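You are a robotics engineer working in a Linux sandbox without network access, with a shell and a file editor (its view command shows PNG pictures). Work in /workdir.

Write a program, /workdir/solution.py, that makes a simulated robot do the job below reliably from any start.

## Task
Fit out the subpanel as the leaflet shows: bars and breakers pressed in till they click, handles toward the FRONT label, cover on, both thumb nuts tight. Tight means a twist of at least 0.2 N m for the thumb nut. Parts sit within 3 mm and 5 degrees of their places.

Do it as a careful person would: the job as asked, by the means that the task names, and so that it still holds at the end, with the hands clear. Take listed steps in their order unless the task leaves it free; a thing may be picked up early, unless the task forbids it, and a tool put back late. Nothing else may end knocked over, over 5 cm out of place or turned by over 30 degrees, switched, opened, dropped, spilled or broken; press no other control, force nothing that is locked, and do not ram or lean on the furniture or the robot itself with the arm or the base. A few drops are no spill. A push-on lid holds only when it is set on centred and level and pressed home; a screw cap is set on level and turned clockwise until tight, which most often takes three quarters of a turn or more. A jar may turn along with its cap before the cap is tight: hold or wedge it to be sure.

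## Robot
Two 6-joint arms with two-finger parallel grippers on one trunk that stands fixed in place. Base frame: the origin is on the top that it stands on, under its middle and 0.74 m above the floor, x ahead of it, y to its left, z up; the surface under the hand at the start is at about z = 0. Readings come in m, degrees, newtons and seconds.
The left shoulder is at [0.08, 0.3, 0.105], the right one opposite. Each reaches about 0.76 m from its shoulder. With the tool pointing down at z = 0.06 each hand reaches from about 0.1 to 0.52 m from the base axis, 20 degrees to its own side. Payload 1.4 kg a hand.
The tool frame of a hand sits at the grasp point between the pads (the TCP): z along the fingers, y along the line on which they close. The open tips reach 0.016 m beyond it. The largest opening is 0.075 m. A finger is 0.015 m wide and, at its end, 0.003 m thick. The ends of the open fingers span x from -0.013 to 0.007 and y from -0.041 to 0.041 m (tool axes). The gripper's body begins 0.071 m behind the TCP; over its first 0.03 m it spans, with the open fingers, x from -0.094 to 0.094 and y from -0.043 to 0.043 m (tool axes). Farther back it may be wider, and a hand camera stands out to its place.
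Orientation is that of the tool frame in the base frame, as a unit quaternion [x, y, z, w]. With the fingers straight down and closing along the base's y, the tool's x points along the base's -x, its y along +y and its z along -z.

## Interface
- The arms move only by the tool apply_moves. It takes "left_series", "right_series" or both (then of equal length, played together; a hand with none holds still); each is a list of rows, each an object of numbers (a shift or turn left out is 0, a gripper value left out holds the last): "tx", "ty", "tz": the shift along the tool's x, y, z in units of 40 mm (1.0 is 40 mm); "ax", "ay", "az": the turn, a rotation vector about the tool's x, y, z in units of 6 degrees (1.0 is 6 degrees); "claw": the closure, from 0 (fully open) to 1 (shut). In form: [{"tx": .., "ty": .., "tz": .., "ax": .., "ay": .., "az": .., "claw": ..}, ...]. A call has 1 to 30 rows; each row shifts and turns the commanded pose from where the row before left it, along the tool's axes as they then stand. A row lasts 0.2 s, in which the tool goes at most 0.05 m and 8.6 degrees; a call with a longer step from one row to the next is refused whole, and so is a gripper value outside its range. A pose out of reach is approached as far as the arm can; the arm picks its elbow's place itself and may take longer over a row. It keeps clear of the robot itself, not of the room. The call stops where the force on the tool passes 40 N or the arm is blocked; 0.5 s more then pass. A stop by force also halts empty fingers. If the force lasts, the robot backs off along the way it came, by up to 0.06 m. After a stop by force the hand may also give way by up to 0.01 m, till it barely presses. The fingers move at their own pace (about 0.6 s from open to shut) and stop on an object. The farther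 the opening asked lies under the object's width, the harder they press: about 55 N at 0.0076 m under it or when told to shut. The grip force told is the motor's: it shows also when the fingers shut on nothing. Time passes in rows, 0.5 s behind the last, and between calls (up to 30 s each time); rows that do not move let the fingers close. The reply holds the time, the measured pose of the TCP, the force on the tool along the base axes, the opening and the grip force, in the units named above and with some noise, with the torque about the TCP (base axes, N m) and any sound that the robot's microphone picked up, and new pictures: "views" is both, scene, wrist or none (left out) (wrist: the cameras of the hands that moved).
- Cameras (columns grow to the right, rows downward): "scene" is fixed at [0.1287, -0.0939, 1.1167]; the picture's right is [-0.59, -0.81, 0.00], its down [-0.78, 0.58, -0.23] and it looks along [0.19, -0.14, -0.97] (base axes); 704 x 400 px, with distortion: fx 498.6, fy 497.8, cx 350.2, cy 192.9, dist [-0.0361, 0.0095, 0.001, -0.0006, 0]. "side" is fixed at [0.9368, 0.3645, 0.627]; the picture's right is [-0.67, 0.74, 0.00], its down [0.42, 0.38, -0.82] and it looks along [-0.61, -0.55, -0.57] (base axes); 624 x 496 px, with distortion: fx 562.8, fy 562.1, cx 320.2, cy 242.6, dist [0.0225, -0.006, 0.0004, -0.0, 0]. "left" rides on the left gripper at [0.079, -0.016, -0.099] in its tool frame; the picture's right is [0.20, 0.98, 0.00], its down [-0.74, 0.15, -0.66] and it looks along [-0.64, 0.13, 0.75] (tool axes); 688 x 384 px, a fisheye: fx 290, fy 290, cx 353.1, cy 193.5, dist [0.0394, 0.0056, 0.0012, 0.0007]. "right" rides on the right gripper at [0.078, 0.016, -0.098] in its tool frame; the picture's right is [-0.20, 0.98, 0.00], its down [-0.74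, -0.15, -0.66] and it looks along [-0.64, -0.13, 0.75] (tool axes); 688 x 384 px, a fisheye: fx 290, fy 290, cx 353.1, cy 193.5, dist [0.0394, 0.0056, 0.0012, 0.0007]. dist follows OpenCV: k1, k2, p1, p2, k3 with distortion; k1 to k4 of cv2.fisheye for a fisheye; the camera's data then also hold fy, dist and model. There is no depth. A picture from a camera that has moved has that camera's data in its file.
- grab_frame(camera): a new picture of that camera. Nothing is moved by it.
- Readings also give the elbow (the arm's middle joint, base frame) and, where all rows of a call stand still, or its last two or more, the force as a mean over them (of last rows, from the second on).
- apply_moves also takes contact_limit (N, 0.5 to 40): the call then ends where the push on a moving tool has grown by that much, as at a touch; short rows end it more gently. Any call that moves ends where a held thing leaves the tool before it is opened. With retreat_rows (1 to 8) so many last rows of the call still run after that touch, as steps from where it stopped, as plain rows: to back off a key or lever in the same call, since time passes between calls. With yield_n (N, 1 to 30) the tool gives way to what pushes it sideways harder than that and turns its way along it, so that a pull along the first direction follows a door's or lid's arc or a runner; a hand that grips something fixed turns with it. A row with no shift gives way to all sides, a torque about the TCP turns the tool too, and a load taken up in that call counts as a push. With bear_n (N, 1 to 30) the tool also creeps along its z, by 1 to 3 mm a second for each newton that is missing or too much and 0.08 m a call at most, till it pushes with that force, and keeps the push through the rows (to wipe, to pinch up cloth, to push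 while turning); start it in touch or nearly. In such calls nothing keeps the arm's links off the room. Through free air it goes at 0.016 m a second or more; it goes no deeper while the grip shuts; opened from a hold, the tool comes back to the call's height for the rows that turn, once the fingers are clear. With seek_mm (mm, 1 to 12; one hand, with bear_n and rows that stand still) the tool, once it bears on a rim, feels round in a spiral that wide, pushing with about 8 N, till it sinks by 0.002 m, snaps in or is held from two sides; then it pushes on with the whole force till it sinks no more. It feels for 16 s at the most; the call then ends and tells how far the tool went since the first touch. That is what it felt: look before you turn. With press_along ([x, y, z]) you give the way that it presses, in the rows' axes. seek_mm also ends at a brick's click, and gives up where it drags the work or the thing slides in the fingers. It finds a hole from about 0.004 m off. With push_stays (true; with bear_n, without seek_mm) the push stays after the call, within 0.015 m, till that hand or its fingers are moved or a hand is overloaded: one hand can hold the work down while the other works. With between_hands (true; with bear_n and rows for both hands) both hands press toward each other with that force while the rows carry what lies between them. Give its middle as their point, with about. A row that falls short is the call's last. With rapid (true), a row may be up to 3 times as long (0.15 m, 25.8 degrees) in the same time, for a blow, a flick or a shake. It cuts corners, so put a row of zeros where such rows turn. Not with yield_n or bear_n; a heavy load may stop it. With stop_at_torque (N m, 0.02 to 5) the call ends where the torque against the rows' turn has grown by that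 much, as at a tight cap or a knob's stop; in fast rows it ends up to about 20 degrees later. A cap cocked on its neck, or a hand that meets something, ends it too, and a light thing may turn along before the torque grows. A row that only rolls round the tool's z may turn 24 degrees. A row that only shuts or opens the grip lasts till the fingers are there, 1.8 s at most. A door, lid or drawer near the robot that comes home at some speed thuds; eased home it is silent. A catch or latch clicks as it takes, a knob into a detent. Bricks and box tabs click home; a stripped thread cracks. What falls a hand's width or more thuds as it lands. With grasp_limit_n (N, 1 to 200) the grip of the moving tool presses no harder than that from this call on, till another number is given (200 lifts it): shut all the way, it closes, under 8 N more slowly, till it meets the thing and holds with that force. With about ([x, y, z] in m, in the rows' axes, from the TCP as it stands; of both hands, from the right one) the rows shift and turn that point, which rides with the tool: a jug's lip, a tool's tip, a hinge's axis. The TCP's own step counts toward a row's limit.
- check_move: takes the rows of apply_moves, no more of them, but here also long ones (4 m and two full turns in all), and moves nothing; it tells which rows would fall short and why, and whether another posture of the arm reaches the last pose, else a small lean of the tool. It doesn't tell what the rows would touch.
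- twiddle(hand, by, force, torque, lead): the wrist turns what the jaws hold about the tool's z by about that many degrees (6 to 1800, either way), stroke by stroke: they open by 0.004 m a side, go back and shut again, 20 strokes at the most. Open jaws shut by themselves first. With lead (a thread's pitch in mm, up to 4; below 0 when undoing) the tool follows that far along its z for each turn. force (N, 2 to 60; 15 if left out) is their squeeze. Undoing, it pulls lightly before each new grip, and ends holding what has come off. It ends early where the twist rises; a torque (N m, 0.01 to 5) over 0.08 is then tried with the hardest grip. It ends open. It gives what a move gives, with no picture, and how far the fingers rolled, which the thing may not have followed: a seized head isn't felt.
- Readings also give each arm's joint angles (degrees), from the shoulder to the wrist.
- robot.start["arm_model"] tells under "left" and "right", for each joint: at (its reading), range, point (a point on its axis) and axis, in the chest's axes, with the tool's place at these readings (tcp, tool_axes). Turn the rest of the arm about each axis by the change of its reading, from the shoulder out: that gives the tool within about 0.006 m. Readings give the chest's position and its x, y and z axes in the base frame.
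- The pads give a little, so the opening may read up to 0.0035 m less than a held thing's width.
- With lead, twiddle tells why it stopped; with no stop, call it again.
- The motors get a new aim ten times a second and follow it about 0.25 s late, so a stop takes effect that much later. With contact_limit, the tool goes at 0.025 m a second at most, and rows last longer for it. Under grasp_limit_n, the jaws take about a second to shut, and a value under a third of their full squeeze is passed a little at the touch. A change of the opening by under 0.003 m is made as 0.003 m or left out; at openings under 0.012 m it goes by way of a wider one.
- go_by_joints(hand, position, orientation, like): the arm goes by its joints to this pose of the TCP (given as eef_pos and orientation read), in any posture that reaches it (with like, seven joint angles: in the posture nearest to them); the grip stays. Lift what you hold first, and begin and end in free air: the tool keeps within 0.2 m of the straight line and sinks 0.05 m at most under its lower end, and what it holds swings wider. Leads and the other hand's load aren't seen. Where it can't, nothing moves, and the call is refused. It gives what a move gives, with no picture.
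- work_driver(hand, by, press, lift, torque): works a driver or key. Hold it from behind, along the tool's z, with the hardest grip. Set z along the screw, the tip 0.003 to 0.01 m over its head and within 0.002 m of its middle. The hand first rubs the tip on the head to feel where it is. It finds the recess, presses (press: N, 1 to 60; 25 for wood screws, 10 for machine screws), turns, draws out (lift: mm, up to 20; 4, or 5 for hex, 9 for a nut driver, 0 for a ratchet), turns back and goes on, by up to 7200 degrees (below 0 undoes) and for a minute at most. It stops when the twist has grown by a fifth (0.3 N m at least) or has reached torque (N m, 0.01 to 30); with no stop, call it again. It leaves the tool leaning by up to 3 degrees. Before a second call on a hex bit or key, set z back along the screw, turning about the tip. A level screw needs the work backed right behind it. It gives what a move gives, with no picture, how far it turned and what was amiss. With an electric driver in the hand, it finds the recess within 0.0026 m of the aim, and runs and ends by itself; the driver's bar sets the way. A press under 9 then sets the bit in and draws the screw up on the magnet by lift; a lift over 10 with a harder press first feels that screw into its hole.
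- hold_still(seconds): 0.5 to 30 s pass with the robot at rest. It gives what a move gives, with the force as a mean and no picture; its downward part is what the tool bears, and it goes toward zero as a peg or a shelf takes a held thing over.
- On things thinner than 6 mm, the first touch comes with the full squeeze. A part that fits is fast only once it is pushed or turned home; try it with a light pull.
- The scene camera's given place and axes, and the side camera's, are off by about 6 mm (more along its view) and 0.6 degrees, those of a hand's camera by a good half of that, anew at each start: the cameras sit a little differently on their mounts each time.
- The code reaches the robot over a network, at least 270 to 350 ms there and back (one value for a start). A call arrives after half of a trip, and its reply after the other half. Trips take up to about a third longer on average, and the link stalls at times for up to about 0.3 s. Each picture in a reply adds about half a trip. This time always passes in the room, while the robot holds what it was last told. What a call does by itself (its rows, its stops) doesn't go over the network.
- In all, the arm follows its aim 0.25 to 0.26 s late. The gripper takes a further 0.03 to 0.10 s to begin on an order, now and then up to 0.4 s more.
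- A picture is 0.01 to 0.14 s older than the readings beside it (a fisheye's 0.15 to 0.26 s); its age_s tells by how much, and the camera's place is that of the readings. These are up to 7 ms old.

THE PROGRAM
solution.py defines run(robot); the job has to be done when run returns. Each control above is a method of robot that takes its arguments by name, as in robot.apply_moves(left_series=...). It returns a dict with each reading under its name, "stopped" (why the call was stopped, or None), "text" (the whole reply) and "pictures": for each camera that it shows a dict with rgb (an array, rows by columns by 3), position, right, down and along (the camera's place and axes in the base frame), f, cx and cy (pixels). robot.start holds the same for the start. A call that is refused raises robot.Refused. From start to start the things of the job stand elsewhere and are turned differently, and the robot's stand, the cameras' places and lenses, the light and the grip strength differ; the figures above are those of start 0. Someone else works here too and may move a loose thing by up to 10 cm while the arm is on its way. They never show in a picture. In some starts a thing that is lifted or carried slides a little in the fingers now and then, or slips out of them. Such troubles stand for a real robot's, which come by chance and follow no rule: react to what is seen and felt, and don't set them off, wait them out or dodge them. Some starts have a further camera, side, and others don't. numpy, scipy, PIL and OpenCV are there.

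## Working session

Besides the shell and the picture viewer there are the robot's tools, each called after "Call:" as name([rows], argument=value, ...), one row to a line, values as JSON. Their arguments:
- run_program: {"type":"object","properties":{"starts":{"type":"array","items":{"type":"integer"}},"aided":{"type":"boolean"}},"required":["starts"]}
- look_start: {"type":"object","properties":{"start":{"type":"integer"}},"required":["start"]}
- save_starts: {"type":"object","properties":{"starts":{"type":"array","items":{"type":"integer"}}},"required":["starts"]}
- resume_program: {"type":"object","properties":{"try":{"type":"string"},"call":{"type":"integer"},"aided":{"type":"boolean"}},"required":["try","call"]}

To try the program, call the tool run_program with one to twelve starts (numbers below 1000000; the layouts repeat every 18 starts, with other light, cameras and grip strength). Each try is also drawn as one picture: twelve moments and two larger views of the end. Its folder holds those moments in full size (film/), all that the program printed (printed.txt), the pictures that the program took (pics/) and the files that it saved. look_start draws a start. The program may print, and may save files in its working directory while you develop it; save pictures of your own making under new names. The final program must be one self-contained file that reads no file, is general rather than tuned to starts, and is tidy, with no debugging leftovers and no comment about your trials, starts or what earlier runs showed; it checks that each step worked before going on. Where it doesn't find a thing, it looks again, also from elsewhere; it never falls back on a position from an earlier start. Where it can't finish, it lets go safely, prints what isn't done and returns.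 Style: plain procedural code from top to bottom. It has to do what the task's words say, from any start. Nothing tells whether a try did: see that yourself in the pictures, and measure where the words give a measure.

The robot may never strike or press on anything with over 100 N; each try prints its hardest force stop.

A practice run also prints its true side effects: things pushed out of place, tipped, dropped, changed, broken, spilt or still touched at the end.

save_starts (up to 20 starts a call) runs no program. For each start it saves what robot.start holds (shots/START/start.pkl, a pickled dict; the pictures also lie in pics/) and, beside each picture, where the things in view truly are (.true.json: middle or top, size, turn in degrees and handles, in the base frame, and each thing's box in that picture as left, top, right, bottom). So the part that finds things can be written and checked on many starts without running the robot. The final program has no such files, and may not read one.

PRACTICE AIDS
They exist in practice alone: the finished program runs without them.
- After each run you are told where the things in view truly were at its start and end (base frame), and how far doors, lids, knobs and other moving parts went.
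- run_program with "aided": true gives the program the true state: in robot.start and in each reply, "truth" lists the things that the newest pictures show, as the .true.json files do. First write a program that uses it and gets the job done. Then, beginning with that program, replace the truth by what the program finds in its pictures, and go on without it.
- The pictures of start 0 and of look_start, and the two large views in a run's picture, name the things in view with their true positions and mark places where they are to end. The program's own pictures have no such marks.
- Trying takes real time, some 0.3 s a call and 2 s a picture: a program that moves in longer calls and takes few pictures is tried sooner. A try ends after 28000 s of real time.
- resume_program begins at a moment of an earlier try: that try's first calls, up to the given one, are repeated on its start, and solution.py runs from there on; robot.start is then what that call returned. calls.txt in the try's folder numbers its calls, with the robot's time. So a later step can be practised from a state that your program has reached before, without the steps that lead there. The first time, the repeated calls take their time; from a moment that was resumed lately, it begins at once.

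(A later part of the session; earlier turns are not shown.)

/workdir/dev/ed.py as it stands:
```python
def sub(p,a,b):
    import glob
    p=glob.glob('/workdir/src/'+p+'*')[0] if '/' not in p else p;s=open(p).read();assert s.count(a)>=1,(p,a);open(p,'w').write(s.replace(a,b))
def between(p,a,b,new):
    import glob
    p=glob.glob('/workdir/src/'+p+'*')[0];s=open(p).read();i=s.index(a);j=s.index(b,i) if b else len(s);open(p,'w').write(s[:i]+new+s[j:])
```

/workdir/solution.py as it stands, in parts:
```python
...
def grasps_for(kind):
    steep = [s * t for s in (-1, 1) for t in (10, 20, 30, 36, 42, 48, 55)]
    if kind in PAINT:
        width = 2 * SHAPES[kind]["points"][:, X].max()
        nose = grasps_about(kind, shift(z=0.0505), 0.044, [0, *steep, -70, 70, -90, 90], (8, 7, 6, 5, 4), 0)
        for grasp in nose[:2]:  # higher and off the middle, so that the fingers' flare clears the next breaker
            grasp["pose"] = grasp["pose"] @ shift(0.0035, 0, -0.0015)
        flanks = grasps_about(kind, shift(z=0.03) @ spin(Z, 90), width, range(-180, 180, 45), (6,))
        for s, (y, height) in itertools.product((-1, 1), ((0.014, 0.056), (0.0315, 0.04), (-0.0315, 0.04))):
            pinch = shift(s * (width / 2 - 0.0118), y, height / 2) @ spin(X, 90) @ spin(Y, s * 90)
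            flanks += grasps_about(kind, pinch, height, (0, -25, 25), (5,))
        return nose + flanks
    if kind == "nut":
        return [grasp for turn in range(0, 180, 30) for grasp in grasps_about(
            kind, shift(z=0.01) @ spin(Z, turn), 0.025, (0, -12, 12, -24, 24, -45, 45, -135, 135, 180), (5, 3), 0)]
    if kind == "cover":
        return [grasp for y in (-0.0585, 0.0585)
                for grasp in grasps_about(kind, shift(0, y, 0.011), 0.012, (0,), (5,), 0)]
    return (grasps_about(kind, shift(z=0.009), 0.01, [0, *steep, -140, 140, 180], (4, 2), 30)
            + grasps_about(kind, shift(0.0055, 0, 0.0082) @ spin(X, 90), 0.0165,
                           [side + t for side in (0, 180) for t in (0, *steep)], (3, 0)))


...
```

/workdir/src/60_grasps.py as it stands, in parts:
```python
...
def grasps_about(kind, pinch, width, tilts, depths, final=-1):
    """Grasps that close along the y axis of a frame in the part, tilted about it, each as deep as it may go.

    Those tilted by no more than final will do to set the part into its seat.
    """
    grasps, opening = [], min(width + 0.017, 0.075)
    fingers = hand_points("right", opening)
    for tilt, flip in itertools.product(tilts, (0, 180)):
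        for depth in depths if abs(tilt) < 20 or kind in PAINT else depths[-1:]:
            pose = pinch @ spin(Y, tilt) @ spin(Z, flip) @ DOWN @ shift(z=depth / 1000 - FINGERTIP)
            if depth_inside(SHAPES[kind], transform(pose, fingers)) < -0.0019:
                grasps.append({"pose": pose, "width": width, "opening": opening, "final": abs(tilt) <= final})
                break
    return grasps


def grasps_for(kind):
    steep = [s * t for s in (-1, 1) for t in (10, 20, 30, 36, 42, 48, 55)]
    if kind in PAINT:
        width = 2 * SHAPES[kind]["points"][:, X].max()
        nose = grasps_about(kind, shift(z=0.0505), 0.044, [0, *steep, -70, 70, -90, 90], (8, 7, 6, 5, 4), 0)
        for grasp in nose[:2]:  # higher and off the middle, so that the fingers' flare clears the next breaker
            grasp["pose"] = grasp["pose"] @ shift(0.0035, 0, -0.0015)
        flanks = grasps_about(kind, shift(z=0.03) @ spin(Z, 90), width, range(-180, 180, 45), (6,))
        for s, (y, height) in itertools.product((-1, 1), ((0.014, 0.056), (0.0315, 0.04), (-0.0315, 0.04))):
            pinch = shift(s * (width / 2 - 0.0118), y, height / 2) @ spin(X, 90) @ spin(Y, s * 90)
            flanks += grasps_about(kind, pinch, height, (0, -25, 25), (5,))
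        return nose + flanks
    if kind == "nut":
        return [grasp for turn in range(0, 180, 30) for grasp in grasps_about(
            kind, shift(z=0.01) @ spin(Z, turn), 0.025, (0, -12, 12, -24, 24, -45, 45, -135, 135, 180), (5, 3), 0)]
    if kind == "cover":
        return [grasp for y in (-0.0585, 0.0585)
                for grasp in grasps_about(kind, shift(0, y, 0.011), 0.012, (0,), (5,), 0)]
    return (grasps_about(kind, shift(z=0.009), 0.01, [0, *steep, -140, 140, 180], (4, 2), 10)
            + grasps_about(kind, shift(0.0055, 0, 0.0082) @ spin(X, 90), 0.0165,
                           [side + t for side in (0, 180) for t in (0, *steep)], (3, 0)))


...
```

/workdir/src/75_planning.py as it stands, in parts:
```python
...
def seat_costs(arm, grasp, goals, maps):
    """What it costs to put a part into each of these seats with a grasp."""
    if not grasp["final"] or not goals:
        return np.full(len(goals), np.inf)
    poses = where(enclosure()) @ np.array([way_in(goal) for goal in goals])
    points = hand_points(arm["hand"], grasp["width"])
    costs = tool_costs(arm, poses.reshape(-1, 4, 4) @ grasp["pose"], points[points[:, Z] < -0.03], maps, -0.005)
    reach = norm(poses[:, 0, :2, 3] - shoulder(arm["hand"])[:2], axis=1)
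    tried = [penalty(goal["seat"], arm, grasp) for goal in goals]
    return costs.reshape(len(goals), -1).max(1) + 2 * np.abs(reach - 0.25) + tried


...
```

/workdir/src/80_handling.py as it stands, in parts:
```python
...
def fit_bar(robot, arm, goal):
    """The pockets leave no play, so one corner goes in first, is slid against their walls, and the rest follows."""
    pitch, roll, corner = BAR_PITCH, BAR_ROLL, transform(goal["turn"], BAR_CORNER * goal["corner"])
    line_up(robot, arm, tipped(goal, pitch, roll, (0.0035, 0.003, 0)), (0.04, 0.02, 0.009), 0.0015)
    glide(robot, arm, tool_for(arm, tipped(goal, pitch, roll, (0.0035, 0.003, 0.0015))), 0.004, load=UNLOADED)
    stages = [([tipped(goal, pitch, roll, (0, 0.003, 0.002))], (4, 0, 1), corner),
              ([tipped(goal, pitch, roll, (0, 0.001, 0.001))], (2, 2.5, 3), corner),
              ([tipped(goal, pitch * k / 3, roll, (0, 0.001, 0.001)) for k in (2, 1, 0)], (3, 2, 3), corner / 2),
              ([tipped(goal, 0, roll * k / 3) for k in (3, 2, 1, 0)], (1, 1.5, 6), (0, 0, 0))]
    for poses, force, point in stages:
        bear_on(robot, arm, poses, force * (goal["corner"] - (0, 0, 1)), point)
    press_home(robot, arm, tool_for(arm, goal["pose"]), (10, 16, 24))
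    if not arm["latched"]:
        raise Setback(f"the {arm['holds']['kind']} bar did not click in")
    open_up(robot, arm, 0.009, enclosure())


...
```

```bash
cd /workdir; python - <<'E'
exec(open('/workdir/dev/ed.py').read())
sub('60_','(4, 2), 10)','(4, 2), 30)')
sub('60_','''"final": abs(tilt) <= final})''','''"final": abs(tilt) <= final,
                               "steep": abs(tilt) > 15})''')
sub('75_','''+ 2 * np.abs(reach - 0.25) + tried''','''+ 2 * np.abs(reach - 0.25) + tried + 1.5 * grasp["steep"]''')
sub('80_','(2, 2.5, 3), corner)','(2, 3.5, 3), corner)')
sub('80_','''(3, 2, 3), corner / 2)''','''(3, 2.5, 3), corner / 2)''')
E
cat src/65_finding.py src/70_survey.py
```

```text
# ---------------------------------------------------------------- finding things

POLE = np.array([-0.02, 0.0])


def stances_for(kind):
    """The poses in which a thing can rest on the table, the usual ones first."""
    turns = [np.eye(4)]
    if kind in PAINT:
        turns += [spin(Y, 90), spin(Y, -90), spin(X, 90), spin(X, -90)]
    elif kind in BARS:
        turns += [spin(X, 90), spin(X, 180), spin(Y, 90), spin(Y, -90)]
    elif kind == "nut":
        turns += [spin(X, 180), spin(X, 90)]
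    corners = [transform(turn, SHAPES[kind]["points"]) for turn in turns]
    return [shift(*-(c.max(0) + c.min(0))[:2] / 2, -c[:, Z].min()) @ turn for turn, c in zip(turns, corners)]


def levelled(pose, stance):
    """The pose flat on the table, in this stance, that is nearest to a pose."""
    level = pose @ inv(stance)
    return shift(*level[:2, 3]) @ spin(Z, np.degrees(np.arctan2(level[1, 0], level[0, 0]))) @ stance


def is_round(kind, pose):
    """Whether a thing that rests so looks the same however it is turned on the table."""
    return kind == "nut" and abs(pose[Z, Z]) > 0.7


STANCES = {kind: stances_for(kind) for kind in SHAPES}


def misfit(seen, colour):
    """From 0 to 1: how unlike a colour, in light or shade, are the colours seen (relative to the table's)."""
    wanted = np.asarray(colour, np.float32) / np.float32(TABLE)
    light, wanted_light = seen.mean(-1, keepdims=True), wanted.mean(-1, keepdims=True)
    tint, wanted_tint = (seen - light) / (light + 0.15), (wanted - wanted_light) / (wanted_light + 0.15)
    share = (tint * wanted_tint).sum(-1, keepdims=True) / ((wanted_tint ** 2).sum(-1, keepdims=True) + 1e-6)
    off_tint = norm(tint - np.clip(share, 0.55, 1.3) * wanted_tint, axis=-1)
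    lighter = np.log((light + 0.1) / (wanted_light + 0.1))
    off_light = np.maximum(-lighter - 0.65, (lighter - 0.25) * (wanted_light < 0.5))[..., 0]
    return np.clip(np.maximum((off_tint - 0.08) / 0.22, off_light / 0.3), 0, 1)


def robot_spheres(camera):
    """Centres, in the camera's frame, and radii of spheres that cover the robot, save the camera's own hand."""
    spheres = [(*POLE, 0.02, 0.065)]
    for hand, arm in arms.items():
        chain = [link[:3, 3] for link in arm["parent"]["pose"] @ np.array(links(hand, arm["joints"]))]
        spheres += [(x, 0.3 * SIDE[hand] + y, 0, 0.035) for x in (0.025, 0.06) for y in np.linspace(-0.09, 0.09, 7)]
        joints = [chain[0] * (1, 1, 0), *chain[1:5]][:4 if camera["parent"] is arm else 5]
        spheres += [(*p, 0.06) for a, b in zip(joints, joints[1:]) for p in np.linspace(a, b, 7)]
        if camera["parent"] is not arm:
            spheres += [(*p, 0.025) for p in transform(where(arm), hand_points(hand, arm["width"])[::2])]
    spheres = np.array(spheres)
    centres = transform(inv(where(camera)), spheres[:, :3])
    outside = norm(centres, axis=1) > 1.2 * spheres[:, 3]
    return centres[outside], spheres[outside, 3]


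def compare(picture, camera, without=()):
    """Set a picture against what is known: for each pixel, its colour and how far that is unexplained."""
    height, width = picture["rgb"].shape[:2]
    pixels = np.stack(np.meshgrid(np.arange(width), np.arange(height)), -1).reshape(-1, 2).astype(float)
    rays, scene, eye = sight_lines(picture, pixels), scenery(camera, without), where(camera)
    depth, body, _, colour, _ = cast(scene, rays)
    places = transform(eye, rays * depth[:, None])
    shown = in_picture(picture, pixels, 1) & (np.abs(places[:, :2] - (0.4, 0)) < (0.5, 0.85)).all(1) & (body != 0) & (body != 1)
    for sphere in zip(*robot_spheres(camera)):
        shown &= ~passes_near(rays, sphere[0][None], sphere[1])[:, 0]
    colours = cv2.GaussianBlur(picture["rgb"].astype(np.float32), (0, 0), 0.7).reshape(-1, 3)
    bare = colours[shown & (body < 0) & (np.abs(places[:, :2] - (0.3, 0)) < (0.25, 0.4)).all(1)]
    bare = bare if len(bare) > 500 else colours
    low, high = np.quantile(bare.sum(1), (0.5, 0.85))
    seen = colours / np.median(bare[(bare.sum(1) >= low) & (bare.sum(1) <= high)], 0)
    odd = misfit(seen, colour * np.where(body < 0, 1.15, 1)[:, None]) * shown
    return {"picture": picture, "camera": camera, "scene": scene, "eye": eye, "size": (height, width), "pixels": pixels,
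            "rays": rays, "depth": depth, "body": body, "places": places, "shown": shown, "seen": seen, "odd": odd,
            "merits": {}}


def top_view(shape, stance):
    """Some points of a shape that show from above, their colours, and a ring round it at its foot and top."""
    corners = transform(stance, shape["points"])
    spots = np.random.default_rng(0).uniform(corners.min(0), corners.max(0), (1500, 3))
    eye = shift(z=3.0) @ DOWN
    rays = transform(inv(eye), spots)
    rays /= norm(rays, axis=1, keepdims=True)
    coarse = {"shape": assemble([s for s in shape["solids"] if s["radius"] > 0.006])}
    depth, body, _, colour, _ = cast({"table": inv(eye), "bodies": [(coarse, inv(eye) @ stance)]}, rays)
    chosen = []
    for paint in np.unique(colour[body == 0], axis=0):
        alike = np.flatnonzero((body == 0) & (colour == paint).all(1))
        chosen += list(alike[:round(np.sqrt(len(alike)) * 0.8)])
    points = transform(eye, rays[chosen] * depth[chosen, None])
    border = np.array([(x, y) for x in (-1, -0.5, 0, 0.5, 1) for y in (-1, -0.5, 0, 0.5, 1) if 0.5 < abs(x * y) + max(abs(x), abs(y)) < 2])
    border = border[np.abs(border).max(1) == 1] * (corners.max(0)[:2] + 0.006)
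    rings = [np.c_[border, np.full(len(border), z)] for z in (0, np.median(points[:, Z]))]
    return np.concatenate([points, *rings]), colour[chosen]


def pixel_numbers(view, points):
    """Where points of the base frame fall in a view's arrays; the corner pixel stands for all outside."""
    pixels = np.rint(project(view["picture"], transform(inv(view["eye"]), points))).astype(int)
    return np.where(in_picture(view["picture"], pixels, 1), pixels @ (1, view["size"][1]), 0)


def busy(view):
    """From 0 to 1: how much fine detail each pixel has that no known thing or plain colour accounts for."""
    light = view["seen"].mean(1).reshape(view["size"]).astype(np.float32)
    size = max(1.5, 0.0035 * view["picture"]["f"] / view["eye"][Z, 3])
    soft = cv2.GaussianBlur(light, (0, 0), size)
    detail = cv2.GaussianBlur(np.abs(light - soft) / (soft + 0.1), (0, 0), size / 2)
    taken = ((view["body"] >= 0) | (view["odd"] > 0.9) | ~view["shown"]).reshape(view["size"]).astype(np.uint8)
    taken = cv2.dilate(cv2.morphologyEx(taken, cv2.MORPH_OPEN, np.ones((2 * int(size) + 1,) * 2)), np.ones((int(4 * size) | 1,) * 2))
    return np.clip(detail / 0.06, 0, 1).ravel() * (taken == 0).ravel()


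def merit(view, colour):
    """For each pixel, how much speaks for a new surface of this colour there."""
    colour = tuple(colour)
    if colour not in view["merits"]:
        news = busy(view) if colour == SILVER else view["odd"]
        view["merits"][colour] = (news - 1.6 * misfit(view["seen"], colour)) * view["shown"]
    return view["merits"][colour]


def rough_scores(view, guess, poses):
    """How well the colours seen suit a guess's top view at each of these poses: 1 at best."""
    points, colours = guess["top"]
    numbers = pixel_numbers(view, transform(poses, points).reshape(-1, 3)).reshape(len(poses), -1).T
    inside = sum(merit(view, colour)[row] for colour, row in zip(colours, numbers))
    around = np.maximum(merit(view, guess["main colour"])[numbers[len(colours):]], 0).reshape(2, -1, len(poses))
    return inside / len(guess["telling"]) - 0.8 * around.min(0).mean(0)


def guesses_for(view, kind, shape, stance, places):
    """The places and turns at which a thing in this stance might lie, judged by colour alone."""
    points, colours = top_view(shape, stance)
    telling = np.flatnonzero((misfit(colours / TABLE, TABLE) > 0.5) | (kind == "silver") & (colours == SILVER).all(1))
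    anchor = telling[norm(points[telling, :2], axis=1).argmin()]
    guess = {"kind": kind, "shape": shape, "stance": stance, "top": (points, colours), "telling": telling,
             "main colour": np.median(colours[telling], 0)}
    anchors = np.c_[places, np.full(len(places), points[anchor, Z])]
    places = places[merit(view, colours[anchor])[pixel_numbers(view, anchors)] > 0.4]
    if not len(places):
        return []
    count = 1 if is_round(kind, stance) else 72 if shape["radius"] > 0.1 else 36
    turns = spin(Z, np.arange(count) * 360 / count) @ shift(*-points[anchor, :2])
    scores = np.array([rough_scores(view, guess, shift(*places.T) @ turn) for turn in turns])
    guesses = []
    for quarter in np.array_split(np.arange(count), min(count, 4)):
        best, turn = scores[quarter].max(0), quarter[scores[quarter].argmax(0)]
        for _ in range(14):
            i = best.argmax()
            if best[i] > 0.25:
                guesses.append({**guess, "pose": shift(*places[i]) @ turns[turn[i]], "score": best[i]})
                best[norm(places - places[i], axis=1) < 0.02] = 0
    return guesses


def cover_up(view, shape, pose):
    """The pixels at which a shape with this pose in the camera would show, with its depth and colour there."""
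    near = np.flatnonzero(passes_near(view["rays"], transform(pose, shape["middle"])[None], shape["radius"])[:, 0])
    depth, body, part, colour, _ = cast({**view["scene"], "bodies": [({"shape": shape}, pose)]}, view["rays"][near])
    colour[shape["radii"][part] * view["picture"]["f"] < 3 * depth] = shape["solids"][0]["colour"]
    shows = (body == 0) & (depth < view["depth"][near]) & view["shown"][near]
    return near[shows], depth[shows], colour[shows], shows.sum() / max((body == 0).sum(), 1)


def try_guess(view, guess):
    """Fit a guess's edges, then reckon how much of the picture it explains. None if too little of it shows."""
    pose = guess["pose"] @ guess["stance"]
    turn = 0.01 if is_round(guess["kind"], pose) else 3 if guess["shape"]["radius"] > 0.1 else 6
    prior = on_table(pose, 3.5, turn) + spread(1.5, 1.5, 1.5, 0.7, 0.7, 0.7)
    fit = fit_pose(view["picture"], view["scene"], guess, inv(view["eye"]) @ pose, prior)
    if not fit:
        return None
    pixels, depth, colour, share = cover_up(view, guess["shape"], fit["pose"])
    if share < 0.65:
        return None
    wrong = misfit(view["seen"][pixels], colour)
    return {**guess, **fit, "pixels": pixels, "depth": depth, "wrong": wrong, "share": share,
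            "gain": (view["odd"][pixels] - wrong).sum(), "telling": misfit(colour / TABLE, TABLE).sum()}


def is_convincing(view, found):
    """Whether a find fits well enough, the better the odder its stance, and stands clear of the known things."""
    shape, pose = found["shape"], levelled(view["eye"] @ found["pose"], found["stance"])
    needed = {"enclosure": 0.42, "cover": 0.55, "silver": 0.7}.get(found["kind"], 0.66) + 0.12 * (likelihood(found) == 0)
    if found["kind"] in ("enclosure", "cover", "silver"):
        coloured = found["wrong"].mean() < 0.35
    else:
        coloured = found["gain"] > 0.4 * found["telling"]
    core = 0.7 * shape["points"] + 0.3 * shape["middle"]
    under = map_things()[cells(transform(pose, core))]
    return found["support"] > needed and coloured and np.mean(under > 0.004) < 0.25


def identify(view, kind, pose):
    """Breakers differ only on top: the colour, and the turn from this pose in the camera, that suit the picture best."""
    options = [(kind, 0)] + [(other, turn) for other in PAINT for turn in (0, 180)
                             if kind in PAINT and (other == "green") == (kind == "green")]
    gains = []
    for other, turn in options:
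        pixels, _, colour, _ = cover_up(view, SHAPES[other], pose @ spin(Z, turn))
        gains.append((view["odd"][pixels] - misfit(view["seen"][pixels], colour)).sum())
    gains[0] += 5 + 0.002 * len(pixels)
    return options[np.argmax(gains)]


def adopt(view, found):
    """Add a find to the known things, set flat on the table, and mark its pixels as explained."""
    kind, turn = identify(view, found["kind"], found["pose"])
    pose = levelled(view["eye"] @ found["pose"], found["stance"]) @ spin(Z, turn)
    thing = next((t for t in things if t["kind"] == kind and t["lost"] and not t["seated"]), None)
    if thing is None:
        thing = new_frame(None, pose, MODEL_ERROR, kind=kind, shape=SHAPES[kind], lost=True, seated=False, failures=[])
        things.append(thing)
    reset_frame(thing, None, pose, on_table(pose, 8, 0.01 if is_round(kind, pose) else 3))
    for other in things:
        other["lost"] &= other is not thing and not (other["parent"] is thing and other["seated"])
    room["ground"].append(pose[:2, 3])
    sight(view["picture"], view["camera"], thing)
    view["scene"] = scenery(view["camera"])
    for key, values in (("odd", found["wrong"]), ("depth", found["depth"]), ("body", len(things) + 1)):
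        view[key][found["pixels"]] = values
    view["merits"] = {}
    return thing


def loose_parts():
    return [t for t in things if not t["lost"] and not t["seated"] and t["kind"] != "enclosure"]


def missing_kinds():
    """A kind for each thing of the job whose place is not known."""
    kinds = [seat["kind"] for seat in seats if not seat["part"]] + ["enclosure"] * (not enclosure())
    for part in loose_parts():
        if part["kind"] in kinds:
            kinds.remove(part["kind"])
    return kinds


def enclosure():
    return next((t for t in things if t["kind"] == "enclosure" and not t["lost"]), None)


def places_around(middle, reach, step):
    spans = [np.arange(m - r, m + r, step) for m, r in zip(middle, np.broadcast_to(reach, 2))]
    return np.stack(np.meshgrid(*spans), -1).reshape(-1, 2)


def all_guesses(view, kinds, places):
    return [guess for kind in sorted(set(kinds)) for stance in STANCES[kind]
            for guess in guesses_for(view, kind, SHAPES[kind], stance, places)]


def likelihood(guess):
    """Parts mostly stand upright, sometimes lie on a side, and only seldom rest otherwise."""
    x, y, z = np.abs(guess["stance"][Z, :3])
    on_side = x if guess["kind"] in PAINT else y * (guess["kind"] in BARS)
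    return 1.0 if guess["stance"][Z, Z] > 0.9 else on_side * 0.5


def promise(guess):
    return guess["score"] + 0.5 * likelihood(guess)


def find(view, kinds, places):
    """Look among these places for missing things of these kinds, the plainest first."""
    guesses = all_guesses(view, set(kinds) & set(missing_kinds()), places)
    for _ in range(20):
        guesses = sorted((g for g in guesses if g["kind"] in missing_kinds() and g["score"] > 0.25), key=promise, reverse=True)
        if not guesses:
            return
        reach = 0.4 * guesses[0]["shape"]["radius"] + 0.006
        rivals = [g for g in guesses if norm(g["pose"][:2, 3] - guesses[0]["pose"][:2, 3]) < reach][:6]
        guesses = [g for g in guesses if not any(g is rival for rival in rivals)]
        finds = [found for found in (try_guess(view, rival) for rival in rivals) if found]
        size = max([len(found["pixels"]) for found in finds], default=1)
        best = max(finds, key=lambda f: f["gain"] / size + f["support"] + 0.15 * likelihood(f), default=None)
        if best and is_convincing(view, best):
            adopt(view, best)
            for guess in guesses:
                guess["score"] = rough_scores(view, guess, guess["pose"][None])[0]
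# ---------------------------------------------------------------- surveying the table

PARKED = np.array([130.0, 10.0, 78.0, 65.0, 0.0, 0.0])
UNSEEN_HEIGHT = 0.15


def parked_joints(arm):
    return PARKED * (SIDE[arm["hand"]], 1, 1, 1, 1, 1)


def is_parked(arm):
    return np.abs(arm["joints"] - parked_joints(arm)).max() < 15


def park(robot, arm):
    """Fold an arm up and swing it aside, out of the other's way and out of the scene camera's sight."""
    if not is_parked(arm):
        travel(robot, arm, tool_at(arm, parked_joints(arm)))


def take_turn(robot, arm):
    """Clear the table for one arm."""
    for other in arms.values():
        if other is not arm:
            park(robot, other)


def map_clutter(view):
    """Heights to keep above: over what the scene picture shows but no known thing explains, and over the robot's feet."""
    spots = MAP_CORNER + CELL * np.stack(np.indices(MAP_SIZE), -1)
    numbers = pixel_numbers(view, np.pad(spots, ((0, 0), (0, 0), (0, 1))))
    shown, known = view["shown"][numbers], (view["body"] >= 0)[numbers]
    odd = (np.maximum(view["odd"], busy(view))[numbers] > 0.75) & (spots[..., X] > 0.07)
    near_half = np.abs(spots[:, 0, X] - 0.2) < 0.25
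    bare = (known | (misfit(view["seen"], np.multiply(TABLE, 1.3)) < 0.3)[numbers]) & shown
    rows = np.flatnonzero(bare[near_half].sum(0) > 0.5 * shown[near_half].sum(0))
    odd[:, :rows.min() + 5] = odd[:, rows.max() - 5:] = False
    odd &= widen(known.astype(np.uint8), 0.014) == 0
    _, pieces, sizes, _ = cv2.connectedComponentsWithStats(odd.astype(np.uint8))
    odd &= (sizes[:, cv2.CC_STAT_AREA] * CELL ** 2 > 1.5e-4)[pieces]
    solid_parts = 1 - widen(1 - widen(odd.astype(np.uint8), 0.026), 0.026)
    inward = cv2.distanceTransform(solid_parts, cv2.DIST_L2, 3) * CELL
    heights = np.minimum(0.09 + 1.5 * inward, 0.3) * solid_parts
    heights = np.maximum(heights, UNSEEN_HEIGHT * (~shown & (spots[..., X] > 0.25)))
    feet = [np.c_[circle(0.06, 12) + POLE, np.full(12, 0.6)]]
    for hand in SIDE:
        feet += [np.c_[circle(0.03, 12) + shoulder(hand)[:2], np.full(12, 0.14)],
                 box((0, 90), 300 * SIDE[hand] + np.array([-105, 105]), (0, 12), BLACK)["points"]]
    room["fixed"] = np.maximum(heights, draw_blocks(feet)).astype(np.float32)
    _, _, sizes, middles = cv2.connectedComponentsWithStats(solid_parts)
    view["specks"] = MAP_CORNER + CELL * middles[sizes[:, 2:4].max(1) * CELL < 0.13, ::-1]


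def overview(robot):
    """Park both arms and take in the whole table from the scene camera."""
    for arm in arms.values():
        park(robot, arm)
    picture = robot.grab_frame(camera="scene")["pictures"]["scene"]
    for thing in things:
        if not thing["lost"]:
            sight(picture, cameras["scene"], thing)
    view = compare(picture, cameras["scene"])
    find(view, ["enclosure"], places_around((0.35, 0), (0.3, 0.65), 0.01))
    find(view, ["cover"], places_around((0.35, 0), (0.3, 0.65), 0.005))
    map_clutter(view)
    return view


def viewpoint(arm, place, roll):
    """A clear pose of the tool that aims at a place from about a hand's length, as upright as can be; or None."""
    points = load_points(arm, 0.075)
    outward = place[:2] - shoulder(arm["hand"])[:2]
    heading = spin(Z, np.degrees(np.arctan2(outward[1], outward[0])))
    leans, turns, gaps = (a.ravel() for a in np.meshgrid(np.arange(0.0, 56, 4), (0, -30, 30, -60, 60), (0.11, 0.14, 0.18)))
    poses = shift(*place[:2], 0.02) @ heading @ spin(Y, -leans) @ spin(Z, roll + turns) @ DOWN @ shift(z=-gaps)
    joints = joints_for(arm, poses)
    clear = headroom(widen(height_map(), 0.025), poses, points) > 0.015
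    clear &= self_clearance(arm, joints, points) > 0.02
    cost = np.where(clear & (room_in_joints(joints) > 2), leans + np.abs(turns) / 3 + 200 * gaps, np.inf)
    return poses[cost.argmin()] if np.isfinite(cost.min()) else None


def visit(robot, arm, place, roll):
    """Take a picture of a place with a hand's camera; None if the arm can't get there."""
    pose = viewpoint(arm, place, roll)
    if pose is None or find_way(arm, pose) is None:
        return None
    take_turn(robot, arm)
    travel(robot, arm, pose, claw=None if arm["holds"] else 0.0)
    return look(robot, arm)[0]


def inspect(robot, place, roll):
    """Look for missing things around a place with a hand's camera."""
    for arm in sorted(arms.values(), key=lambda a: norm(place - shoulder(a["hand"])[:2])):
        picture = visit(robot, arm, place, roll)
        if picture:
            find(compare(picture, cameras[arm["hand"]]), missing_kinds(), places_around(place, 0.15, 0.004))
            return


def calibrate(robot):
    """Let each arm see the enclosure from three sides, which tells the filter how that arm errs."""
    for hand, arm in arms.items():
        for along, roll in ((0.1, 0), (0.05, 60), (0.12, -60)):
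            visit(robot, arm, transform(where(enclosure()), (-SIDE[hand] * along, 0, 0)), roll)


def list_leads(view, comb):
    """Places worth a look, the likeliest first, each with the kind expected there or None.

    They are where the scene picture suggests a missing thing, where one was lost and, to comb the table, everywhere.
    """
    middle = where(enclosure())[:2, 3] if enclosure() else np.array([0.3, -0.1])
    guesses = all_guesses(view, missing_kinds(), places_around((0.33, 0), (0.28, 0.7), 0.005))
    last_seen = [(where(t)[:2, 3], t["kind"]) for t in things if t["lost"] and not t["seated"]]
    leads = [(g["pose"][:2, 3], g["kind"], g["score"]) for g in guesses]
    leads += [(place, None, 1.0) for place in view["specks"]] + [(place, kind, 0.2) for place, kind in last_seen]
    if comb:
        leads += [(place, None, 0.8 * ~view["shown"][pixel_numbers(view, [[*place, 0.0]])[0]])
                  for place in places_around(middle + (0.05, 0.06), (0.19, 0.42), 0.125)]
    doubts = [3 * max(norm(place - middle), 0.33) - score - any(norm(place - p) < 0.13 for p, _ in last_seen)
              + 0.5 * sum(norm(place - p) < 0.07 for p in room["in vain"]) for place, _, score in leads]
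    return [leads[k][:2] for k in np.argsort(doubts)]


def survey(robot):
    """Find whatever is missing: follow the scene camera's leads with a hand's camera, then comb the table."""
    for part in loose_parts():
        part["lost"] = not is_held(part) and not any(s["kind"] == part["kind"] and not s["part"] for s in seats)
    view = overview(robot)
    if enclosure() and not room["calibrated"]:
        calibrate(robot)
        room["calibrated"] = True
    for attempt, roll in enumerate((0, 60, -60)):
        if not missing_kinds():
            break
        visited = []
        for place, kind in list_leads(view, comb=attempt > 0):
            missing, known = missing_kinds(), [where(part)[:2, 3] for part in loose_parts()]
            fresh = all(norm(place - p) > 0.07 for p in visited) and all(norm(place - p) > 0.03 for p in known)
            if fresh and len(visited) < 10 + 8 * attempt and (kind in missing if kind else missing):
                inspect(robot, place, roll)
                visited.append(place)
                if missing_kinds() == missing:
                    room["in vain"].append(place)
        view = overview(robot)
    room["surveyed"] = True
```

```bash
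cd /workdir; cat src/40_vision.py; for s in 5 9; do python dev/tv.py 27:$s 0-400 'off|P |bear|goal' | grep -i "sil\|PRINT\|inspect" | head -32 | cut -c1-150; done
```

```text
# ---------------------------------------------------------------- seeing

MODEL_ERROR = spread(0.2, 0.2, 0.2, 0.1, 0.1, 0.1)
FISHEYE_RADIUS = 335
GOOD_FIT, SURE_FIT = 0.42, 0.52


def project(picture, points):
    """Pixels of points given in the camera's frame."""
    x, y, z = np.moveaxis(np.asarray(points), -1, 0)
    k = picture["dist"]
    if picture["model"] == "fisheye":
        radius = np.hypot(x, y) + 1e-12
        angle = np.arctan2(radius, z)
        t = angle * angle
        scale = angle * (1 + t * (k[0] + t * (k[1] + t * (k[2] + t * k[3])))) / radius
        u, v = x * scale, y * scale
    else:
        a, b = np.clip(x / np.maximum(z, 1e-3), -2, 2), np.clip(y / np.maximum(z, 1e-3), -2, 2)
        r = a * a + b * b
        scale = 1 + r * (k[0] + r * (k[1] + r * k[4]))
        u = a * scale + 2 * k[2] * a * b + k[3] * (r + 2 * a * a)
        v = b * scale + k[2] * (r + 2 * b * b) + 2 * k[3] * a * b
    return np.stack([picture["f"] * u + picture["cx"], picture["fy"] * v + picture["cy"]], -1)


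def sight_lines(picture, pixels):
    """Unit rays, in the camera's frame, through pixels."""
    centre, focal = np.array([picture["cx"], picture["cy"]]), np.array([picture["f"], picture["fy"]])
    flat = (pixels - centre) / focal
    for _ in range(4):
        if picture["model"] == "fisheye":
            angle = norm(flat, axis=-1, keepdims=True)
            rays = np.concatenate([flat * np.sinc(angle / np.pi), np.cos(angle)], -1)
        else:
            rays = np.concatenate([flat, np.ones_like(flat[..., :1])], -1)
        flat = flat + 0.93 * (pixels - project(picture, rays)) / focal
    return rays / norm(rays, axis=-1, keepdims=True)


def in_picture(picture, pixels, margin=4):
    height, width = picture["rgb"].shape[:2]
    u, v = np.moveaxis(pixels, -1, 0)
    inside = (u > margin) & (u < width - 1 - margin) & (v > margin) & (v < height - 1 - margin)
    if picture["model"] == "fisheye":
        inside &= np.hypot(u - picture["cx"], v - picture["cy"]) < FISHEYE_RADIUS - margin
    return inside


def scenery(camera, without=()):
    """The grippers and the known things, each with its pose in the camera; and the table's pose there."""
    from_base = inv(where(camera))
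    frames = [f for f in [*arms.values(), *things] if not f.get("lost") and not any(f is w for w in without)]
    return {"table": from_base, "bodies": [(frame, from_base @ where(frame)) for frame in frames]}


def cast(scene, rays):
    """For each ray: the distance to what it meets, which body and solid that is, its colour and its normal."""
    up = scene["table"][:3, Z]
    depth = (up @ scene["table"][:3, 3]) / np.minimum(rays @ up, -1e-3) + 2e-4
    body, part = np.full(len(rays), -1), np.full(len(rays), -1)
    colour, normal = np.tile(np.array(TABLE, float), (len(rays), 1)), np.tile(up, (len(rays), 1))
    for number, (frame, pose) in enumerate(scene["bodies"]):
        shape, eye = frame["shape"], inv(pose)[:3, 3]
        local = rays @ pose[:3, :3]
        near = np.flatnonzero(passes_near(local, (shape["middle"] - eye)[None], shape["radius"])[:, 0])
        hits = passes_near(local[near], shape["middles"] - eye, shape["radii"])
        for k in np.flatnonzero(hits.any(0)):
            planes, i = shape["solids"][k]["planes"], near[hits[:, k]]
            rate = local[i] @ planes[:, :3].T + 1e-12
            reach = -(planes[:, :3] @ eye + planes[:, 3]) / rate
            entries = np.where(rate < 0, reach, -np.inf)
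            entry = entries.max(1)
            met = (entry < np.where(rate > 0, reach, np.inf).min(1)) & (entry > 0) & (entry < depth[i])
            i = i[met]
            depth[i], body[i], part[i], colour[i] = entry[met], number, k, shape["solids"][k]["colour"]
            normal[i] = planes[entries[met].argmax(1), :3] @ pose[:3, :3].T
    return depth, body, part, colour, normal


def passes_near(rays, centres, radii):
    """Which rays meet which spheres."""
    outside = (centres ** 2).sum(1) - radii ** 2
    return rays @ centres.T > np.where(outside > 0, np.sqrt(np.abs(outside)), -9.0)


def outline(picture, scene, frame, pose, gap=3.0):
    """Points on the frame's edges that should show in the picture, with the change of colour across each.

    Where that change is slight or one side is a mirror, its sign can't be foretold; brass keeps only its hue.
    """
    shape = frame["shape"]
    scene = {"table": scene["table"], "bodies": [(frame, pose)] + [b for b in scene["bodies"] if b[0] is not frame]}
    ends = project(picture, transform(pose, shape["edges"]))
    lengths = norm(ends[:, 1] - ends[:, 0], axis=1)
    counts = np.clip(np.round(lengths / gap), lengths > 0.7, 150).astype(int)
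    edge = np.repeat(np.arange(len(counts)), counts)
    along = (np.arange(len(edge)) - np.repeat(np.cumsum(counts) - counts, counts) + 0.5) / counts[edge]
    run = shape["edges"][edge, 1] - shape["edges"][edge, 0]
    points = shape["edges"][edge, 0] + run * along[:, None]
    seen = transform(pose, points)
    pixels = project(picture, seen)
    inside = in_picture(picture, pixels) & (seen[:, Z] > 0.01)
    points, run, seen, pixels, edge = (a[inside] for a in (points, run, seen, pixels, edge))
    across = (project(picture, transform(pose, points + run * 1e-3)) - pixels)[:, ::-1] * (1, -1)
    across /= norm(across, axis=1, keepdims=True) + 1e-12
    step = 1.2 if picture["model"] == "fisheye" else 0.6
    rays = sight_lines(picture, np.concatenate([pixels - step * across, pixels + step * across, pixels]))
    depth, body, part, colour, normal = (a.reshape(3, len(points), *a.shape[1:]) for a in cast(scene, rays))
    distance = norm(seen, axis=1)
    own = (body[:2] == 0) & (part[:2] == shape["owner"][edge])
    grippers = [k for k, (other, _) in enumerate(scene["bodies"]) if k and "joints" in other]
    shown = (depth[2] > distance - 0.0012) & own.any(0) & (own | (depth[:2] > distance - 0.012)).all(0)
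    shown &= ~np.isin(body, grippers).any(0)
    repainted = (np.abs(colour[0] - colour[1]).max(1) > 10) | (body[0] != body[1])
    shown &= repainted | ((normal[0] * normal[1]).sum(1) < 0.7)
    if "joints" in frame:
        shown &= (body[:2] != 0).any(0) & (points[:, Z] > -0.03)
    lit = colour * (0.72 + 0.28 * normal @ scene["table"][:3, Z])[..., None]
    contrast = lit[1] - lit[0]
    contrast -= 0.75 * contrast.mean(1, keepdims=True) * (colour[:2] == BRASS).all(-1).any(0)[:, None]
    strength = norm(contrast, axis=1)
    mirror = (colour[:2] == SILVER).all(-1).any(0)
    trust = np.where(mirror & (body[0] != body[1]), 0.7, np.clip(strength / 80, 0.3, 1))
    return {"points": points[shown], "pixels": pixels[shown], "across": across[shown], "trust": trust[shown],
            "hue": (contrast / (strength[:, None] + 1e-6))[shown], "signed": (strength > 60 + 70 * mirror)[shown]}


def pixel_slopes(picture, pose, points):
    """How each point's pixel moves with each entry of a twist in the thing's own frame."""
    here = project(picture, transform(pose, points))
    return np.stack([(project(picture, transform(pose @ from_twist(step * 1e-5), points)) - here) / 1e-5
                     for step in np.eye(6)], -1)


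def colour_slopes(picture, blur):
    """The picture's colour gradients, relative to its local brightness, at one blur."""
    if ("slopes", blur) not in picture:
        soft = cv2.GaussianBlur(picture["rgb"].astype(np.float32), (0, 0), blur)
        both = np.concatenate([cv2.Sobel(soft, -1, 1, 0), cv2.Sobel(soft, -1, 0, 1)], 2)
        picture["slopes", blur] = (both * (blur * 0.31) / (soft.mean(2, keepdims=True) + 25)).reshape(-1, 6)
    return picture["slopes", blur]


def edge_score(picture, edges, pixels, blur):
    """How well the picture's gradients agree with the edges, for many sets of pixels to lay them on."""
    height, width = picture["rgb"].shape[:2]
    hue, across = np.where(edges["signed"][:, None], edges["hue"], 0.58), edges["across"]
    wanted = np.concatenate([hue * across[:, :1], hue * across[:, 1:]], 1).astype(np.float32)
    u, v = np.moveaxis(np.clip(np.rint(pixels), 0, (width - 1, height - 1)).astype(np.int32), -1, 0)
    found = np.einsum("knc,nc->kn", colour_slopes(picture, blur)[v * width + u], wanted)
    return np.where(edges["signed"], np.clip(found, -0.1, 0.45), np.minimum(np.abs(found), 0.25)).mean(1)


def search(picture, edges, slopes, tries):
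    """Annealed random search for the unit-normal parameters that lay the edges best on the picture's."""
    random = np.random.default_rng(0)
    chosen = random.permutation(np.flatnonzero(edges["trust"] >= min(0.55, np.quantile(edges["trust"], 0.7))))[:200]
    edges = {key: values[chosen] for key, values in edges.items()}
    across, slopes = edges["across"], slopes[chosen]
    moves = np.einsum("nc,ncp->np", across, slopes)
    guesses = np.r_[np.zeros((1, 6)), random.normal(size=(tries, 6))]
    finest = np.clip(np.sqrt((moves ** 2).sum(1).mean()) / 2, 1.3, 3.0)
    for stage, blur in enumerate(np.minimum([3, 3, 2, 2, 1.3, 1.3], np.ceil(finest) if finest > 1.3 else 1.3)):
        pixels = edges["pixels"] + (guesses @ slopes.reshape(-1, 6).T).reshape(len(guesses), -1, 2)
        score = edge_score(picture, edges, pixels, blur) - 0.002 * (guesses ** 2).sum(1)
        best = guesses[np.argsort(-score)[:30 - 5 * stage]]
        scatter = np.linalg.cholesky(inv(3 * np.eye(6) + moves.T @ moves / len(moves) * 3.7 / blur ** 2))
        copies = np.repeat(best, 400 // len(best), 0)
        guesses = np.r_[best, copies + random.normal(size=copies.shape) @ scatter.T]
    return best[0]


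def match_edges(picture, edges, reach):
    """For each edge point: how far across it the picture's edge lies, and how clear that edge is (0 to 1)."""
    if "soft" not in picture:
        picture["soft"] = cv2.GaussianBlur(picture["rgb"].astype(np.float32), (0, 0), 0.6)
    steps = np.arange(-reach - 0.5, reach + 0.51, 0.5)
    across = edges["across"][:, None]
    line = edges["pixels"][:, None] + across * steps[:, None]
    profile = sum(cv2.remap(picture["soft"], (line + aside * across[..., ::-1] * (1, -1)).astype(np.float32), None,
                            cv2.INTER_LINEAR, borderMode=cv2.BORDER_REPLICATE) for aside in (-1, 0, 1)) / 3
    change = profile[:, 2:] - profile[:, :-2]
    response = np.where(edges["signed"][:, None], np.einsum("nsc,nc->ns", change, edges["hue"]), norm(change, axis=2))
    response /= profile[:, 1:-1].mean(2) + 25
    before, middle, after = response[:, :-2], response[:, 1:-1], response[:, 2:]
    peaks = (middle >= after) & (middle > before)
    best = np.where(peaks, middle * np.exp(-(steps[2:-2] / reach) ** 2), -1).argmax(1)[:, None]
    a, b, c, peak = (np.take_along_axis(v, best, 1)[:, 0] for v in (before, middle, after, peaks))
    offset = steps[2:-2][best[:, 0]] + 0.5 * np.clip(0.5 * (a - c) / np.minimum(a - 2 * b + c, -1e-6), -0.5, 0.5)
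    return offset, np.clip((b - 0.03) / 0.12, 0, 1) * peak


def fit_pose(picture, scene, frame, guess, prior):
    """The pose in the camera at which the frame's edges agree best with the picture and with the prior.

    Its "support" is the share of the edges that the picture confirms. None if too little of it is in view.
    """
    gap = np.clip(frame["shape"]["radius"] * picture["f"] / norm(transform(guess, frame["shape"]["middle"])) / 35, 1.5, 5)
    pose, edges = guess, outline(picture, scene, frame, guess, gap)
    if len(edges["points"]) < 20:
        return None
    scatter = np.linalg.cholesky(prior) * 1.3
    slopes = pixel_slopes(picture, pose, edges["points"]) @ scatter
    doubt = np.sqrt((slopes ** 2).sum((1, 2)).mean())
    if doubt > 1.5:
        pose = pose @ from_twist(scatter @ search(picture, edges, slopes, int(np.clip(15 * doubt ** 2, 300, 3000))))
    firmness = inv(prior)
    for reach in (3.0, 2.0, 1.5):
        if doubt > 1.5 and reach > 1.5:
            edges = outline(picture, scene, frame, pose, gap)
            if len(edges["points"]) < 20:
                return None
        edges["pixels"] = project(picture, transform(pose, edges["points"]))
        offset, clarity = match_edges(picture, edges, reach)
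        trust = edges["trust"]
        moves = np.einsum("nc,ncp->np", edges["across"], pixel_slopes(picture, pose, edges["points"]))
        strayed, step = to_twist(inv(guess) @ pose), np.zeros(6)
        for _ in range(4):
            miss = offset - moves @ step
            weight = trust * clarity / (1 + (3 * miss / reach) ** 2)
            information = moves.T * weight * min(1, 40 / max(weight.sum(), 1)) / 0.4 ** 2
            step = np.linalg.solve(information @ moves + firmness, information @ offset - firmness @ strayed)
        pose = pose @ from_twist(step)
    agreed = np.minimum(2 * clarity, 1) * (np.abs(offset - moves @ step) < 0.8)
    strayed = to_twist(inv(guess) @ pose)
    return {"pose": pose, "prior": prior, "posterior": inv(information @ moves + firmness),
            "support": agreed @ trust ** 2 / (trust ** 2).sum(), "count": (trust ** 2).sum() * gap,
            "surprise": np.sqrt(strayed @ firmness @ strayed), "edges": edges, "agreed": agreed}


def measure(picture, camera, frame, slack=0.0):
    """Fit a frame where the filter expects it, give or take some slack."""
    guess, slope = relative(frame, camera)
    prior = slope @ belief["covariance"] @ slope.T + MODEL_ERROR + slack
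    return fit_pose(picture, scenery(camera), frame, guess, prior)


def sight(picture, camera, frame, slack=None):
    """Measure a frame and, if the fit is good, learn from it. Returns the fit, or None if it isn't in view.

    With slack, a frame that fits clearly better a little off its place is taken to have slid there.
    """
    fit = measure(picture, camera, frame)
    if fit and slack is not None and (fit["support"] < 0.85 or fit["surprise"] > 4):
        slid = measure(picture, camera, frame, slack)
        if slid and slid["support"] > max(fit["support"] + 0.06 * (fit["surprise"] < 4), SURE_FIT):
            loosen(frame, slack)
            fit = slid
    if fit:
        fit["good"] = fit["support"] > GOOD_FIT and fit["surprise"] < 6
        if fit["good"]:
            learn(frame, camera, fit)
    return fit


[0] == survey ['brass' 'silver' 'enclosure']
[22] inspect [ 476. -558.] 0
[24] inspect [ 476. -558.] 60
[26] FROM TRUTH silver [0.476 -0.558 0.008] 0
[26] inspect [484. 5.] 0
[64] == silver st0 [ 478 -559] right g8/18 cost 4.7 real 182 cpu 22 t 192
[66] look sil 0.21/2.6/249 BAD
[67] look sil 0.27/2.5/206 BAD
[67] LOST silver [ 478. -559. 1.]
[67] PRINT Setback: the silver part is not seen where it should be
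[70] == survey ['silver']
[73] inspect [ 476. -558.] 0
[75] inspect [ 476. -558.] 60
[77] FROM TRUTH silver [0.476 -0.558 0.008] 0
[79] == silver st0 [ 477 -559] right g6/18 cost 3.5 real 226 cpu 35 t 240
[81] look sil 0.23/2.0/159 BAD
[82] look sil 0.27/1.6/160 BAD
[82] LOST silver [ 477. -559. 1.]
[82] PRINT Setback: the silver part is not seen where it should be
[85] == survey ['silver']
[88] inspect [ 476. -558.] 0
[90] inspect [ 476. -558.] 60
[92] FROM TRUTH silver [0.476 -0.558 0.008] 0
[94] PRINT Setback: no part that is due is found within reach
[94] == survey ['silver']
[96] inspect [ 476. -558.] 0
[98] inspect [ 476. -558.] 60
[100] FROM TRUTH silver [0.476 -0.558 0.008] 0
[102] PRINT Setback: no part that is due is found within reach
[102] == survey ['silver']
[104] inspect [ 476. -558.] 0
[106] inspect [ 476. -558.] 60
[0] == survey ['brass' 'silver' 'enclosure']
[23] inspect [ 463. -305.] 0
[25] found silver silver 0 0 [ 459 -298] su 0.71 sc 0.76
[25] inspect [477. 210.] 0
[95] PRINT Setback: no part that is due is found within reach
[98] == survey ['silver']
[102] inspect [ 463. -305.] 0
[104] found silver silver 0 0 [ 460 -302] su 0.73 sc 0.78
[106] PRINT Setback: no part that is due is found within reach
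[106] == survey ['silver']
[108] inspect [ 463. -305.] 0
[110] found silver silver 0 0 [ 461 -302] su 0.72 sc 0.76
[112] == silver st0 [ 471 -306] right g7/12 cost 4.8 real 258 cpu 28 t 285
[115] look sil 0.35/5.2/60 BAD
[116] look sil 0.29/4.8/61 BAD
[116] LOST silver [ 471. -306. 0.]
[116] PRINT Setback: the silver part is not seen where it should be
[119] == survey ['silver']
[123] inspect [ 463. -305.] 0
[125] found silver silver 0 0 [ 460 -303] su 0.85 sc 0.80
[127] PRINT Setback: no part that is due is found within reach
[127] == survey ['silver']
[129] inspect [ 463. -305.] 0
[131] inspect [ 463. -305.] 60
[133] FROM TRUTH silver [0.463 -0.305 0.008] 0
[135] == silver st0 [ 469 -305] right g7/12 cost 4.9 real 327 cpu 45 t 360
[138] look sil 0.42/4.8/60
[140] look sil 0.37/1.8/148 BAD
[141] look sil 0.36/1.8/148 BAD
[141] LOST silver [ 467. -302. 1.]
[141] PRINT Setback: the silver part is not seen where it should be
[144] == survey ['silver']
```

```bash
cd /workdir; python dev/lg.py 27:5 24,26,66,81 27:9 25,115,138,140 "z=0.85,cols=2"
```

```text
(no output)
```

View /workdir/v/m1.png

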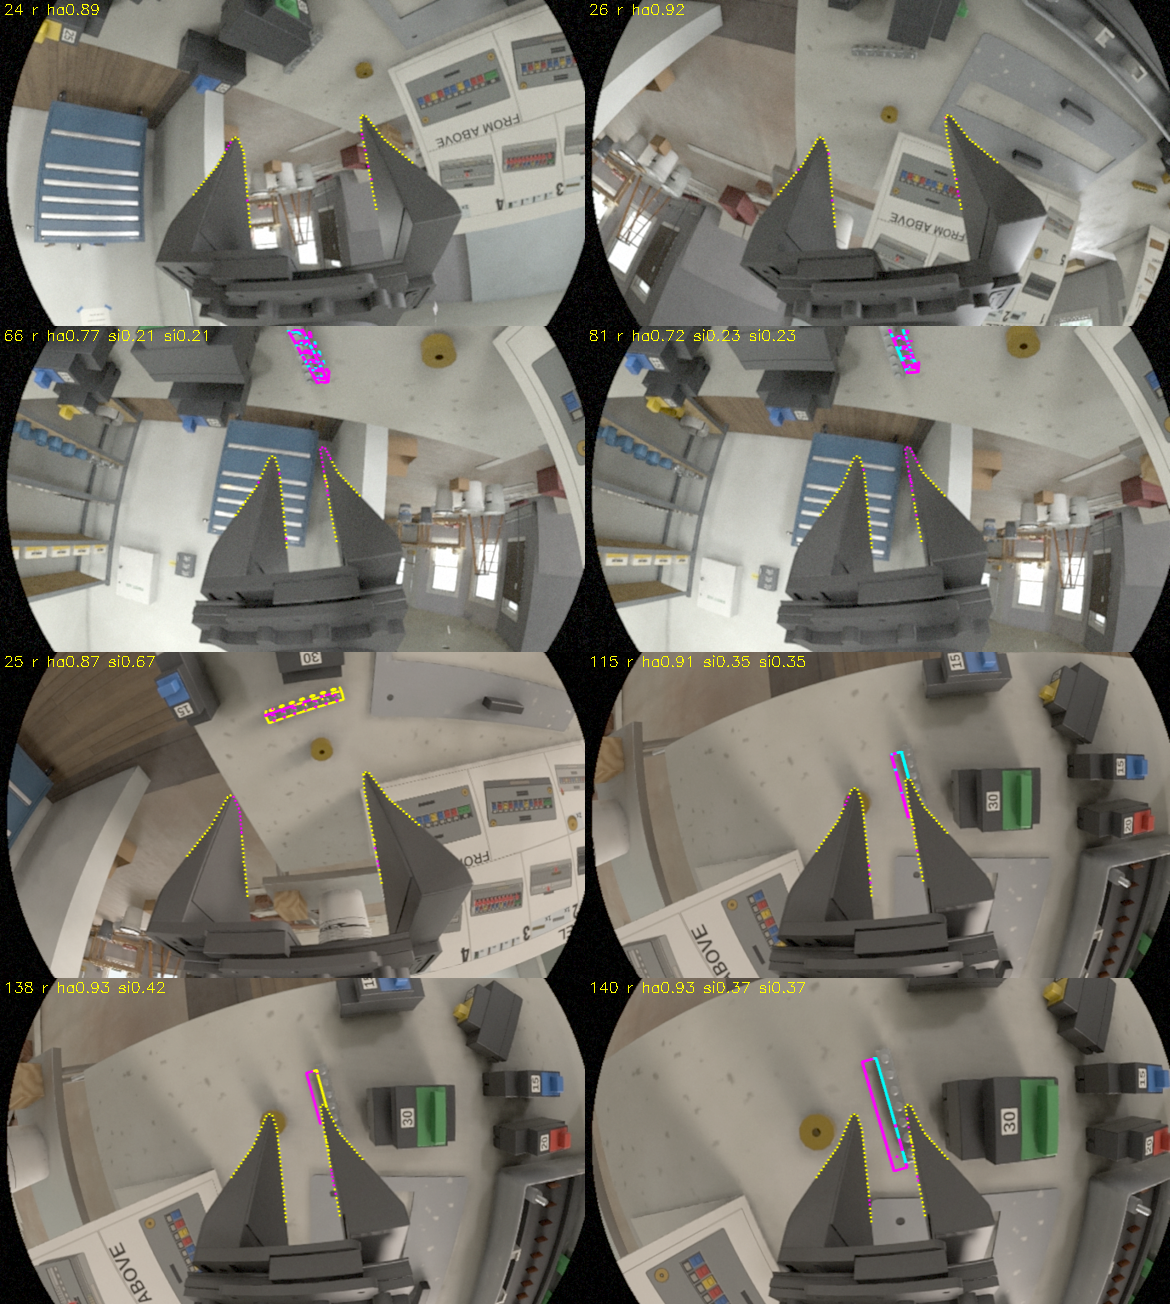

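```bash
cd /workdir; python dev/lg.py 27:5 66 27:9 25,115,140 27:0 60,62 "on='sil',z=3.6,r=60,cols=3,plain='both'" || python dev/tv.py 27:0 0-70 | head -40
```

```text
(no output)
```

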